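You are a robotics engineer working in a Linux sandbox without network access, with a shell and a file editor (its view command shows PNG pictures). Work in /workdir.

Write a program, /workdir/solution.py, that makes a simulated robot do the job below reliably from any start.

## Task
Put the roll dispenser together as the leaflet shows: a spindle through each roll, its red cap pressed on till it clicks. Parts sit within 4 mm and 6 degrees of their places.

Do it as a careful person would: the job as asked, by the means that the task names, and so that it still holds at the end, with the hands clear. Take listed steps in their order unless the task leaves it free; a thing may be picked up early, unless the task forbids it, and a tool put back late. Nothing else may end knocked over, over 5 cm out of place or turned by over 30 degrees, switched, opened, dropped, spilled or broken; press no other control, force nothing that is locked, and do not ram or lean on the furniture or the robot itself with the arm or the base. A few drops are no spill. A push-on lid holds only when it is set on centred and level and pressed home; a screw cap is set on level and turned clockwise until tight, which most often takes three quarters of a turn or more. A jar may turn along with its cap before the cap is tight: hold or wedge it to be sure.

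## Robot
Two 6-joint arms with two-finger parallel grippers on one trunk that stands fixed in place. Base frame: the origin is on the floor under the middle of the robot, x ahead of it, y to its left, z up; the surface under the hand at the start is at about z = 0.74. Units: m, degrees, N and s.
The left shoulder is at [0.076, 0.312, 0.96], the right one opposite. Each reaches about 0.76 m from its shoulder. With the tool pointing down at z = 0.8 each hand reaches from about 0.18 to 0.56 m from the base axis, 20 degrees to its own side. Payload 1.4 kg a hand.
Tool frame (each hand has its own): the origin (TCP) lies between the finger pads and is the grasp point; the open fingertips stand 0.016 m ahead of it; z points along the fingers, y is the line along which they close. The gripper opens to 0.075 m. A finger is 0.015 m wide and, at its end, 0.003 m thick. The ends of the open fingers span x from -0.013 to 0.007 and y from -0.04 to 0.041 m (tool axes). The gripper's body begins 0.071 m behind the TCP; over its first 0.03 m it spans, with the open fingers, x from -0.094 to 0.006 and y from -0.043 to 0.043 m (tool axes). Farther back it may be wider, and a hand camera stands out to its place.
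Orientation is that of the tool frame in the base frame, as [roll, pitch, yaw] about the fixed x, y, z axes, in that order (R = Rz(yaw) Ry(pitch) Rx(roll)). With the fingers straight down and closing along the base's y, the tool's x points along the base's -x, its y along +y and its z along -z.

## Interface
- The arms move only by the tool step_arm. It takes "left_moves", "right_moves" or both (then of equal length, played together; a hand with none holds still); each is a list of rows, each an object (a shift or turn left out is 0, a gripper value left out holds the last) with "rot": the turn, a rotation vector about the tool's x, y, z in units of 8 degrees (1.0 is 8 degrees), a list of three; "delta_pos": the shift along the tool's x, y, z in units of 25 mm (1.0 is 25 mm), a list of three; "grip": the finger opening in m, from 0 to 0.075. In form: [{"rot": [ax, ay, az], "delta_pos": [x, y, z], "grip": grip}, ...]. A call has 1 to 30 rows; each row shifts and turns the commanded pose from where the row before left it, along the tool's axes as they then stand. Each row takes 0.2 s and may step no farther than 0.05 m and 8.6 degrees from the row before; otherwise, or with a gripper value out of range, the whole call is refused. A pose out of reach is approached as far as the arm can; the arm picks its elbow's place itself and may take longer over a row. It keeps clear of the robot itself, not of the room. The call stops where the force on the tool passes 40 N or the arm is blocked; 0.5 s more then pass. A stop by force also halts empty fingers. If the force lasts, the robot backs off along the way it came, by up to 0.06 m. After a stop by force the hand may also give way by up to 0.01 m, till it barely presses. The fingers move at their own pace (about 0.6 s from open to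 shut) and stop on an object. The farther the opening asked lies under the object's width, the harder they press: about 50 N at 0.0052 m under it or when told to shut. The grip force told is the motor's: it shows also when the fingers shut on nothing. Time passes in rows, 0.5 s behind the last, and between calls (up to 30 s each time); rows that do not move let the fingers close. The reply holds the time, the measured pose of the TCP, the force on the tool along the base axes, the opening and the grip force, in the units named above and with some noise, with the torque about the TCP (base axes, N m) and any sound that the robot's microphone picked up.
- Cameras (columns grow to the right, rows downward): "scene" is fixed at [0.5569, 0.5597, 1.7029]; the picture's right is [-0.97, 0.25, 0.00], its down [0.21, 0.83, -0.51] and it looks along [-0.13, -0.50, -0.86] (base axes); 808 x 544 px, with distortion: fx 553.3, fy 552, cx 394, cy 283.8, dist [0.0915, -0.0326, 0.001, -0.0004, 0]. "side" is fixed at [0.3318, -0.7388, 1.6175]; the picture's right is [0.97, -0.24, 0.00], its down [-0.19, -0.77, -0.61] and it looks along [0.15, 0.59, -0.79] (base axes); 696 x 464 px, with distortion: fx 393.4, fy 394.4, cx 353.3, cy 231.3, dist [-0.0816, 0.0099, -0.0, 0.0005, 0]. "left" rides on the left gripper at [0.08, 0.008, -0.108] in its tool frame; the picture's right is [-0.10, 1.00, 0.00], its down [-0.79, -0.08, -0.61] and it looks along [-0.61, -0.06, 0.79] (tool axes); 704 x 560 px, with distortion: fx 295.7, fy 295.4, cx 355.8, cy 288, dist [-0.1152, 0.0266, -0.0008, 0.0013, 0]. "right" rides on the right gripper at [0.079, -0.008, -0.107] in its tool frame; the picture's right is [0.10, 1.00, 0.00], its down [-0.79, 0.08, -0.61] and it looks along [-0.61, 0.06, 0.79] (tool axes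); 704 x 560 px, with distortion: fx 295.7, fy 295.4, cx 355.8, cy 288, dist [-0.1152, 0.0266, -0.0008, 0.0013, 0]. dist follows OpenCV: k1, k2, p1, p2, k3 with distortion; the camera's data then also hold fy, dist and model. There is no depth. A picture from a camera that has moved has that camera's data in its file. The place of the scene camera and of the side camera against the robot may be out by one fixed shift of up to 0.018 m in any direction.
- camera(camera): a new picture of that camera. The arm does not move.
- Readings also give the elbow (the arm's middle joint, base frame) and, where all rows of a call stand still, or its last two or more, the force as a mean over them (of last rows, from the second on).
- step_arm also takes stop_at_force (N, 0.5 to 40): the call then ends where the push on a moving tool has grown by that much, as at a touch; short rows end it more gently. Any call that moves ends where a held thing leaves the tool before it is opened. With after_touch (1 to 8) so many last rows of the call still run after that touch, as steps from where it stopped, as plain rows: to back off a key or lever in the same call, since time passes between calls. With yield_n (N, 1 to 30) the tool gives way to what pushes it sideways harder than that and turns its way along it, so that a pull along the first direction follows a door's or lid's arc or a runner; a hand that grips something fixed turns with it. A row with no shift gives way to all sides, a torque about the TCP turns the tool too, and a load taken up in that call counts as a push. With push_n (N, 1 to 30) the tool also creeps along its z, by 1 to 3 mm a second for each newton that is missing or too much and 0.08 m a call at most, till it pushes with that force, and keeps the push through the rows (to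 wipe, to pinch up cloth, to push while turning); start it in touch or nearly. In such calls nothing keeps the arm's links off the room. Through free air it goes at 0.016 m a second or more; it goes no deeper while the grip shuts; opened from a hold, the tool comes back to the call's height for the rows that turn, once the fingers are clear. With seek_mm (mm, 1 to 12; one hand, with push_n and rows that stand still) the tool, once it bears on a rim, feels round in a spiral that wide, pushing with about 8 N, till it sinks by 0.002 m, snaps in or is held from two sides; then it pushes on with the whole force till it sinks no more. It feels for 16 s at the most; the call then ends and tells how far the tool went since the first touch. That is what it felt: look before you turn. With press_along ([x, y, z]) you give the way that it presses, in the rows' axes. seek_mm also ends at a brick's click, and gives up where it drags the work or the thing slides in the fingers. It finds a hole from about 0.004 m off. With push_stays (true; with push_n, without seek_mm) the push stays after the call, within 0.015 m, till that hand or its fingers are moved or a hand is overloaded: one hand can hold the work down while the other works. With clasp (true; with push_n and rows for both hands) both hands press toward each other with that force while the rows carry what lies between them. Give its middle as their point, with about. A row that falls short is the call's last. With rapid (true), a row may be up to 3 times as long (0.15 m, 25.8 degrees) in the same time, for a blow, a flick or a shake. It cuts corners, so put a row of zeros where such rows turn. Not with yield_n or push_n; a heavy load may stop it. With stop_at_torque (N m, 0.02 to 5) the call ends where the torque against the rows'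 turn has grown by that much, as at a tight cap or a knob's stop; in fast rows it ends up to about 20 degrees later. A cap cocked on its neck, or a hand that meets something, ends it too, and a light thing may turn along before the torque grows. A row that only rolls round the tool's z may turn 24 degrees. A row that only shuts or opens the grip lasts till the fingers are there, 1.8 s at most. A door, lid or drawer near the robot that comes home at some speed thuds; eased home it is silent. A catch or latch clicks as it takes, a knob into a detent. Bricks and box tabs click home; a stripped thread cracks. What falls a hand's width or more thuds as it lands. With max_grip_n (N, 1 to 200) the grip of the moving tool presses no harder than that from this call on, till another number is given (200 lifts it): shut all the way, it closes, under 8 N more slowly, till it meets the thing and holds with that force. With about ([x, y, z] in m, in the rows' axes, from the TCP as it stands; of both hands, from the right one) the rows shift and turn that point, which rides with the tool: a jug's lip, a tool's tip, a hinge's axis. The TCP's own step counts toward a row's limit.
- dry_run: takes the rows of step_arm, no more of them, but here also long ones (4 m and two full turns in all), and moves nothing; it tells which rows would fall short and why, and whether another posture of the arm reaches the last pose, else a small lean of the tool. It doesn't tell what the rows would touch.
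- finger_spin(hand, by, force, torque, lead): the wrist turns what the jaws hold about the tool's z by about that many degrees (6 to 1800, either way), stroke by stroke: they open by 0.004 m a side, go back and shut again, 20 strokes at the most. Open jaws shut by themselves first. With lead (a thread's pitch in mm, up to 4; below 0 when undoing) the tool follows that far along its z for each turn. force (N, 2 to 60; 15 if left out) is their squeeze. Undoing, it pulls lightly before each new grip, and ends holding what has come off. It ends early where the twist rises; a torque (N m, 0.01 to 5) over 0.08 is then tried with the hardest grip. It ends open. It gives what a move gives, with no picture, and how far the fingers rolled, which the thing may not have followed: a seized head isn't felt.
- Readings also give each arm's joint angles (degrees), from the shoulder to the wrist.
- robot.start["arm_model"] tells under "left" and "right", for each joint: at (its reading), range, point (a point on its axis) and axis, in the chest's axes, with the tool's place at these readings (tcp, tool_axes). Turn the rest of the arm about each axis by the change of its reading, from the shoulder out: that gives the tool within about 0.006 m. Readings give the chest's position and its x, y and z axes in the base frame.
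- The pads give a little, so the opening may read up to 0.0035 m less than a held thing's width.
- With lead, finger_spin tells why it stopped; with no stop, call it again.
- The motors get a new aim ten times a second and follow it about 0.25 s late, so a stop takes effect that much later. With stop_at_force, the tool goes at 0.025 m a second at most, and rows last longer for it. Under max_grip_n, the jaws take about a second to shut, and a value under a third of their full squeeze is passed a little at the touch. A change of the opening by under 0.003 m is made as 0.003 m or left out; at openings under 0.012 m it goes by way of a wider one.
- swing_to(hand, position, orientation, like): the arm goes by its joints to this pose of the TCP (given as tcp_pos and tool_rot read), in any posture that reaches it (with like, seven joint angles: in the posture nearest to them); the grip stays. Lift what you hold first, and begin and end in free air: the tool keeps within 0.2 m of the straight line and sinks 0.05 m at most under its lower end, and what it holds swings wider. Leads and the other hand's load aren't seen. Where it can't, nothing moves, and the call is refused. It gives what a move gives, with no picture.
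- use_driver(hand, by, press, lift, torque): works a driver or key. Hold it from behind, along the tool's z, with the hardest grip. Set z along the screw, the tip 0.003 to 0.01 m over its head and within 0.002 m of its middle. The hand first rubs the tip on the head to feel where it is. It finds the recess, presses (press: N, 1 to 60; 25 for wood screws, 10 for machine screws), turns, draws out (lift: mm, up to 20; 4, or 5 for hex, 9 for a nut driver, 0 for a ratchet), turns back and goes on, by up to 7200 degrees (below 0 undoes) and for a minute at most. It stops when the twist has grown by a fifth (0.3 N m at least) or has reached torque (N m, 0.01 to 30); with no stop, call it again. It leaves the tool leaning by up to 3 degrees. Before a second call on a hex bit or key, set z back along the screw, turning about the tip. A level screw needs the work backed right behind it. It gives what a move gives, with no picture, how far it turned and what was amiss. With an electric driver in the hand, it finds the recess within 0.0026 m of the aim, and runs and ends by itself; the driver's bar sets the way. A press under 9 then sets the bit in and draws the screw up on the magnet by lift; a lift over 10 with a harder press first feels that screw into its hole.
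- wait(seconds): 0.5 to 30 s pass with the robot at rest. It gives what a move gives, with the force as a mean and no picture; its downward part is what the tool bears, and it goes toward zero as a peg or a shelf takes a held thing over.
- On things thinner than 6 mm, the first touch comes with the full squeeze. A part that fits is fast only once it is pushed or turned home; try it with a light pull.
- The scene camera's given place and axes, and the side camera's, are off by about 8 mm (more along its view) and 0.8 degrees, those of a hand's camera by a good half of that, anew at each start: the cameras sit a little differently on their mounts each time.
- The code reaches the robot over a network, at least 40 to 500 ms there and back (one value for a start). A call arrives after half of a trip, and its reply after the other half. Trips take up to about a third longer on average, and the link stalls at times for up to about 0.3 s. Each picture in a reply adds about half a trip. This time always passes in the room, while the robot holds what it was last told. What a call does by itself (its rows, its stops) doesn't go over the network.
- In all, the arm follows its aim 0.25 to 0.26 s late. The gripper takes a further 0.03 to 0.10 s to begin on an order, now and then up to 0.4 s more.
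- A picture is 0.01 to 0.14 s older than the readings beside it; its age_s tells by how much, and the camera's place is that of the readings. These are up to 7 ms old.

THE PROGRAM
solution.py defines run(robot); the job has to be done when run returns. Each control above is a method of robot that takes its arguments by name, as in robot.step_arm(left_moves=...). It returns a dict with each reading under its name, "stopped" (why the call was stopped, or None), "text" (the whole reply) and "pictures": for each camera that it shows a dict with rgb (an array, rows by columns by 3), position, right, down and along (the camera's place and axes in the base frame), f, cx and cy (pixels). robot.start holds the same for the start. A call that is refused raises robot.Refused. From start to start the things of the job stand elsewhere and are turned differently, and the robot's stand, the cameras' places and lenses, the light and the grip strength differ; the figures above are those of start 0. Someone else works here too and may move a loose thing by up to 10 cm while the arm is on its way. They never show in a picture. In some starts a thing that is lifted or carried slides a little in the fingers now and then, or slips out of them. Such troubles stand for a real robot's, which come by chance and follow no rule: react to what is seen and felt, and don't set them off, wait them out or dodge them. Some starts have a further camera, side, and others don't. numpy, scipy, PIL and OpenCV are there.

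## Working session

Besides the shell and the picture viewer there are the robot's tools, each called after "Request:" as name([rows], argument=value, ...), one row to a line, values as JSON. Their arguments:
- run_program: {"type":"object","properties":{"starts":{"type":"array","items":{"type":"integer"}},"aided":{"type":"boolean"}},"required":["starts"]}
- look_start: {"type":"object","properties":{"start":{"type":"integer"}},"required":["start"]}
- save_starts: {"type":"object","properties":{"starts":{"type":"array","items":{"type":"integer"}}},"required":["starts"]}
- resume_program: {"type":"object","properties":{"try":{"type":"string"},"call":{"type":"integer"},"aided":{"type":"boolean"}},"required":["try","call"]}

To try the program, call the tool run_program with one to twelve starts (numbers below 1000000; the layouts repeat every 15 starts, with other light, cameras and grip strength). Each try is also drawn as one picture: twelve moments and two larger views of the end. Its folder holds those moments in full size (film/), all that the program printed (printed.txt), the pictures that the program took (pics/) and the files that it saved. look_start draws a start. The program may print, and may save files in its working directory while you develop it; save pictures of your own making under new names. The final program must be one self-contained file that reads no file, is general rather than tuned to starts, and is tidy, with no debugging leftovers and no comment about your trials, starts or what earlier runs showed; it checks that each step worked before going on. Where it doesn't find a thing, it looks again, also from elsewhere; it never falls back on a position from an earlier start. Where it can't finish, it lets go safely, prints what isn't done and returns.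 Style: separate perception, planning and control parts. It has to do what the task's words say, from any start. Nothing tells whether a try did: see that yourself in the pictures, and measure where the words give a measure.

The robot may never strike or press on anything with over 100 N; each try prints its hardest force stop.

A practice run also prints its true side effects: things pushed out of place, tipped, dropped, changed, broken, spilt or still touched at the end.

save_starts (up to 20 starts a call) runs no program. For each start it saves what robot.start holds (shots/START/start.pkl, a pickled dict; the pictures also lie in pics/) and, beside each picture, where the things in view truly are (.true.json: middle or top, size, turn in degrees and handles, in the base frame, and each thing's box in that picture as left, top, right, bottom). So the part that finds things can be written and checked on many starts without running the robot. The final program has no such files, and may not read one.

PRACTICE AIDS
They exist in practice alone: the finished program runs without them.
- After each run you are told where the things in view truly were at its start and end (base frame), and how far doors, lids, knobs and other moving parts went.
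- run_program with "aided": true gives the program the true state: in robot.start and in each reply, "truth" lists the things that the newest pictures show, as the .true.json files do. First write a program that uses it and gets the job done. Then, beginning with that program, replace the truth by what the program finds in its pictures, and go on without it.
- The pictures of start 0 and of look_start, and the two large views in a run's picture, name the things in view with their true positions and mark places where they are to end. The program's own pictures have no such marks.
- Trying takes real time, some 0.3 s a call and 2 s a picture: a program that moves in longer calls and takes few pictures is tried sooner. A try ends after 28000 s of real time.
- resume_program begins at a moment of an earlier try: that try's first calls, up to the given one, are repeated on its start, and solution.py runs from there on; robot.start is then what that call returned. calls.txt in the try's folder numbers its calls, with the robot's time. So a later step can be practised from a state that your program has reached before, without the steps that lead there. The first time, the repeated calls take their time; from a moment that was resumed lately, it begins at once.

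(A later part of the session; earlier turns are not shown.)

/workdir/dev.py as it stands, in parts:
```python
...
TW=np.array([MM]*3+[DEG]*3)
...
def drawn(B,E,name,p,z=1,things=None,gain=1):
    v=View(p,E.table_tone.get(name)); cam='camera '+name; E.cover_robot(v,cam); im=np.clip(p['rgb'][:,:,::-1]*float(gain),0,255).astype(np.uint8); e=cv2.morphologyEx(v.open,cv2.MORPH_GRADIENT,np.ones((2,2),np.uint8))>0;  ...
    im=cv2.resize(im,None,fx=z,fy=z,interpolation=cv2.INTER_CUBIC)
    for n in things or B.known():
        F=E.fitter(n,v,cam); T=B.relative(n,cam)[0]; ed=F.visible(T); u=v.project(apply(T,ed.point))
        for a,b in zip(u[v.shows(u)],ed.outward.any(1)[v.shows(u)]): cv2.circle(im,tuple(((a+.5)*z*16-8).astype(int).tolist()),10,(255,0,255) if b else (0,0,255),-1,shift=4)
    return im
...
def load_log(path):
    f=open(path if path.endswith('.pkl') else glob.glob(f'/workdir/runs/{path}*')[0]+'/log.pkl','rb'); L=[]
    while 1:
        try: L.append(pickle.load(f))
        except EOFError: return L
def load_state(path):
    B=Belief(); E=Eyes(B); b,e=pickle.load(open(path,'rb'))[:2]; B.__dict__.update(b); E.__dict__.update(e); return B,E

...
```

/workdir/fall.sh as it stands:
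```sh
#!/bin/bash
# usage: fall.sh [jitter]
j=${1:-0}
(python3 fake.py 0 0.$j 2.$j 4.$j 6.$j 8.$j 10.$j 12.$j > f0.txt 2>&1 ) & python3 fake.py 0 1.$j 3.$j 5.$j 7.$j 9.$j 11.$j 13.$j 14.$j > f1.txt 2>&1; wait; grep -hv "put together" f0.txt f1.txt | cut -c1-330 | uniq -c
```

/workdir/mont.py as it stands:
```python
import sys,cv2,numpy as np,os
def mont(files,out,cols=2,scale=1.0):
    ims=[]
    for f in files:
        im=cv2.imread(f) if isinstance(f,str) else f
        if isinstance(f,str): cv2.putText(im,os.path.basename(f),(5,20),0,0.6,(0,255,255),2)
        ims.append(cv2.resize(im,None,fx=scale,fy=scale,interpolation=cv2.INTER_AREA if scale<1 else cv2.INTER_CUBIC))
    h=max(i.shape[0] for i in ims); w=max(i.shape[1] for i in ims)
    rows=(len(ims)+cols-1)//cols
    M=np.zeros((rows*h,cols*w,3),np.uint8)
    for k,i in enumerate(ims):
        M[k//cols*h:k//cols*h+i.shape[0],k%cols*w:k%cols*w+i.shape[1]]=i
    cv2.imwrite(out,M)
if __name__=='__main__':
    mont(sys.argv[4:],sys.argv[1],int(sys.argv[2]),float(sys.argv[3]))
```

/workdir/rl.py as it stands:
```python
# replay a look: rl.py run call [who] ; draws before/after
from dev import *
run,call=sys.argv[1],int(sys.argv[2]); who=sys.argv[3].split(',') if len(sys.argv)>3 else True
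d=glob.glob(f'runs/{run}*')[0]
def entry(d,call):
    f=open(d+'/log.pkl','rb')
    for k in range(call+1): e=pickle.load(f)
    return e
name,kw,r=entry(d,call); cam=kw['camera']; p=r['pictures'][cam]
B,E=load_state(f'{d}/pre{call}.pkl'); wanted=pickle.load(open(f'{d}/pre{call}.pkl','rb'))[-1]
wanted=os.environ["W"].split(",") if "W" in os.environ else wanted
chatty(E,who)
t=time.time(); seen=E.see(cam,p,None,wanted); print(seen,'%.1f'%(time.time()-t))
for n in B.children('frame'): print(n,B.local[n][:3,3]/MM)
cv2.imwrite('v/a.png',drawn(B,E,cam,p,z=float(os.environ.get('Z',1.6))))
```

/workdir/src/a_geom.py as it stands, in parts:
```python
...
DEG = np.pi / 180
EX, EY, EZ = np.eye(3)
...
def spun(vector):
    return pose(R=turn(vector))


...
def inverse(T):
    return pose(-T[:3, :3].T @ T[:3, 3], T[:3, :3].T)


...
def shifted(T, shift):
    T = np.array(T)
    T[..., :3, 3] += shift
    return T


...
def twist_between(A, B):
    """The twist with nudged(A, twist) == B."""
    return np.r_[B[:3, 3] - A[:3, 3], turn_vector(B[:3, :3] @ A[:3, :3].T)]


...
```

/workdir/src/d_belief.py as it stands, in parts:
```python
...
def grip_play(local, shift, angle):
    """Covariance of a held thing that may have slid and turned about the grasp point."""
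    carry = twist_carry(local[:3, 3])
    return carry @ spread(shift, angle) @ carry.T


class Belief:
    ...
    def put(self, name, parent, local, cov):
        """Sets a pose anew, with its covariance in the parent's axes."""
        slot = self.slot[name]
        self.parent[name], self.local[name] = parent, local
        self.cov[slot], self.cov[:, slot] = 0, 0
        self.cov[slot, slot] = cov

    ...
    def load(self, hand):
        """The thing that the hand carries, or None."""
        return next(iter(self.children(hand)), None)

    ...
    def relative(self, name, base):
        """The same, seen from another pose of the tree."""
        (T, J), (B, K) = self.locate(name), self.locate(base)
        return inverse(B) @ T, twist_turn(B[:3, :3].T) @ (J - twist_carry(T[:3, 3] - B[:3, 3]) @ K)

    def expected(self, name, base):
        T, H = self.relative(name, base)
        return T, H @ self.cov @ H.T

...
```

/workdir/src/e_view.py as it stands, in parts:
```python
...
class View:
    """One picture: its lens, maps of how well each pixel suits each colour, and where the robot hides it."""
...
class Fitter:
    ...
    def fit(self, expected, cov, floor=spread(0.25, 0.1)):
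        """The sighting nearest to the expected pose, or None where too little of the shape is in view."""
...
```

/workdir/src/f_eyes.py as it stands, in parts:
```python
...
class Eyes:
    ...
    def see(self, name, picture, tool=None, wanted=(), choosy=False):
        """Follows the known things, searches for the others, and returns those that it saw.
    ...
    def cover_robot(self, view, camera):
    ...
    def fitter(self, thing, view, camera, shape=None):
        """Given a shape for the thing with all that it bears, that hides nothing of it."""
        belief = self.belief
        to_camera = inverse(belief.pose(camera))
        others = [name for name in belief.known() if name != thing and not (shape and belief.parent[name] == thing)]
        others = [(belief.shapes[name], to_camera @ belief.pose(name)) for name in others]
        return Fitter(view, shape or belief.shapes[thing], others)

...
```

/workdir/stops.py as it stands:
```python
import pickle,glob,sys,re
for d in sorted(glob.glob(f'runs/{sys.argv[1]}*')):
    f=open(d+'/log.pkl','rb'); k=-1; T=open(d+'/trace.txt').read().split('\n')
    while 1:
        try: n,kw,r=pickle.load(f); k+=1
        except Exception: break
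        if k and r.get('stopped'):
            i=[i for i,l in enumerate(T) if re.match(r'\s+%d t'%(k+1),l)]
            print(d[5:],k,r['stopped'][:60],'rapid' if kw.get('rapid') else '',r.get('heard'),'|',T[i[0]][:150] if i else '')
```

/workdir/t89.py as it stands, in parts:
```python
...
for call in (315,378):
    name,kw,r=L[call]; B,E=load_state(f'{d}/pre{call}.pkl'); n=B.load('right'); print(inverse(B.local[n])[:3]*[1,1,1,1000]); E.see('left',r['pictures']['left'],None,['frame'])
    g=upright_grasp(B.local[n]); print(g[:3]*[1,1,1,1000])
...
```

```bash
cd /workdir; time ./fall.sh 1; awk 'length>120{print FILENAME": "FNR}' src/[a-w]_*.py
```

```text
      1 == 0: t 530 calls 265 pics 50 compute 33 (worst 16.9) real~25 min frame [350.  40.] -84 takes 15 
      1 == 2: t 481 calls 250 pics 47 compute 22 (worst 10.1) real~23 min frame [350.  80.] -102 takes 14 {('fit_bar', 'bar', 'frame'): -0.9}
      1 == 4: t 572 calls 279 pics 54 compute 45 (worst 14.5) real~27 min frame [ 440. -160.] -90 takes 16 
      1 == 6: t 531 calls 266 pics 51 compute 30 (worst 12.0) real~25 min frame [365. 240.] -72 takes 15 {('fit_bar', 'bar', 'frame'): -0.9}
      1 == 8: t 604 calls 303 pics 59 compute 44 (worst 15.6) real~28 min frame [425. 340.] -108 takes 18 
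      1 == 10: t 631 calls 305 pics 60 compute 42 (worst 7.5) real~29 min frame [350. 360.] -90 takes 18 
      1 == 12: t 488 calls 254 pics 48 compute 20 (worst 9.3) real~23 min frame [500. 100.] -84 takes 14 
      1 == 1: t 574 calls 290 pics 57 compute 31 (worst 8.4) real~27 min frame [470. 280.] -108 takes 17 
      1 == 3: t 582 calls 286 pics 56 compute 42 (worst 9.8) real~27 min frame [335. 140.] -96 takes 16 {('fit_bar', 'bar', 'frame'): -0.9}
      1 == 5: t 550 calls 267 pics 51 compute 37 (worst 19.2) real~26 min frame [ 380. -140.] -108 takes 15 
      1 == 7: t 524 calls 266 pics 51 compute 26 (worst 11.6) real~25 min frame [440.  80.] -72 takes 15 
      1 == 9: t 515 calls 264 pics 51 compute 25 (worst 11.5) real~24 min frame [380. 120.] -102 takes 15 
      1 == 11: t 558 calls 275 pics 52 compute 41 (worst 17.6) real~26 min frame [ 335. -200.] -102 takes 16 {('shift', 'right', 'table'): -0.2}
      1 == 13: t 506 calls 263 pics 50 compute 26 (worst 9.5) real~24 min frame [395. 100.] -78 takes 15 {('shift', 'right', 'table'): -0.2}
      1 == 14: t 603 calls 285 pics 54 compute 52 (worst 14.8) real~28 min frame [ 500. -100.] -96 takes 16 {('fit_bar', 'bar', 'frame'): -0.7}
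real	6m13.143s
user	9m28.661s
sys	0m23.055s
```

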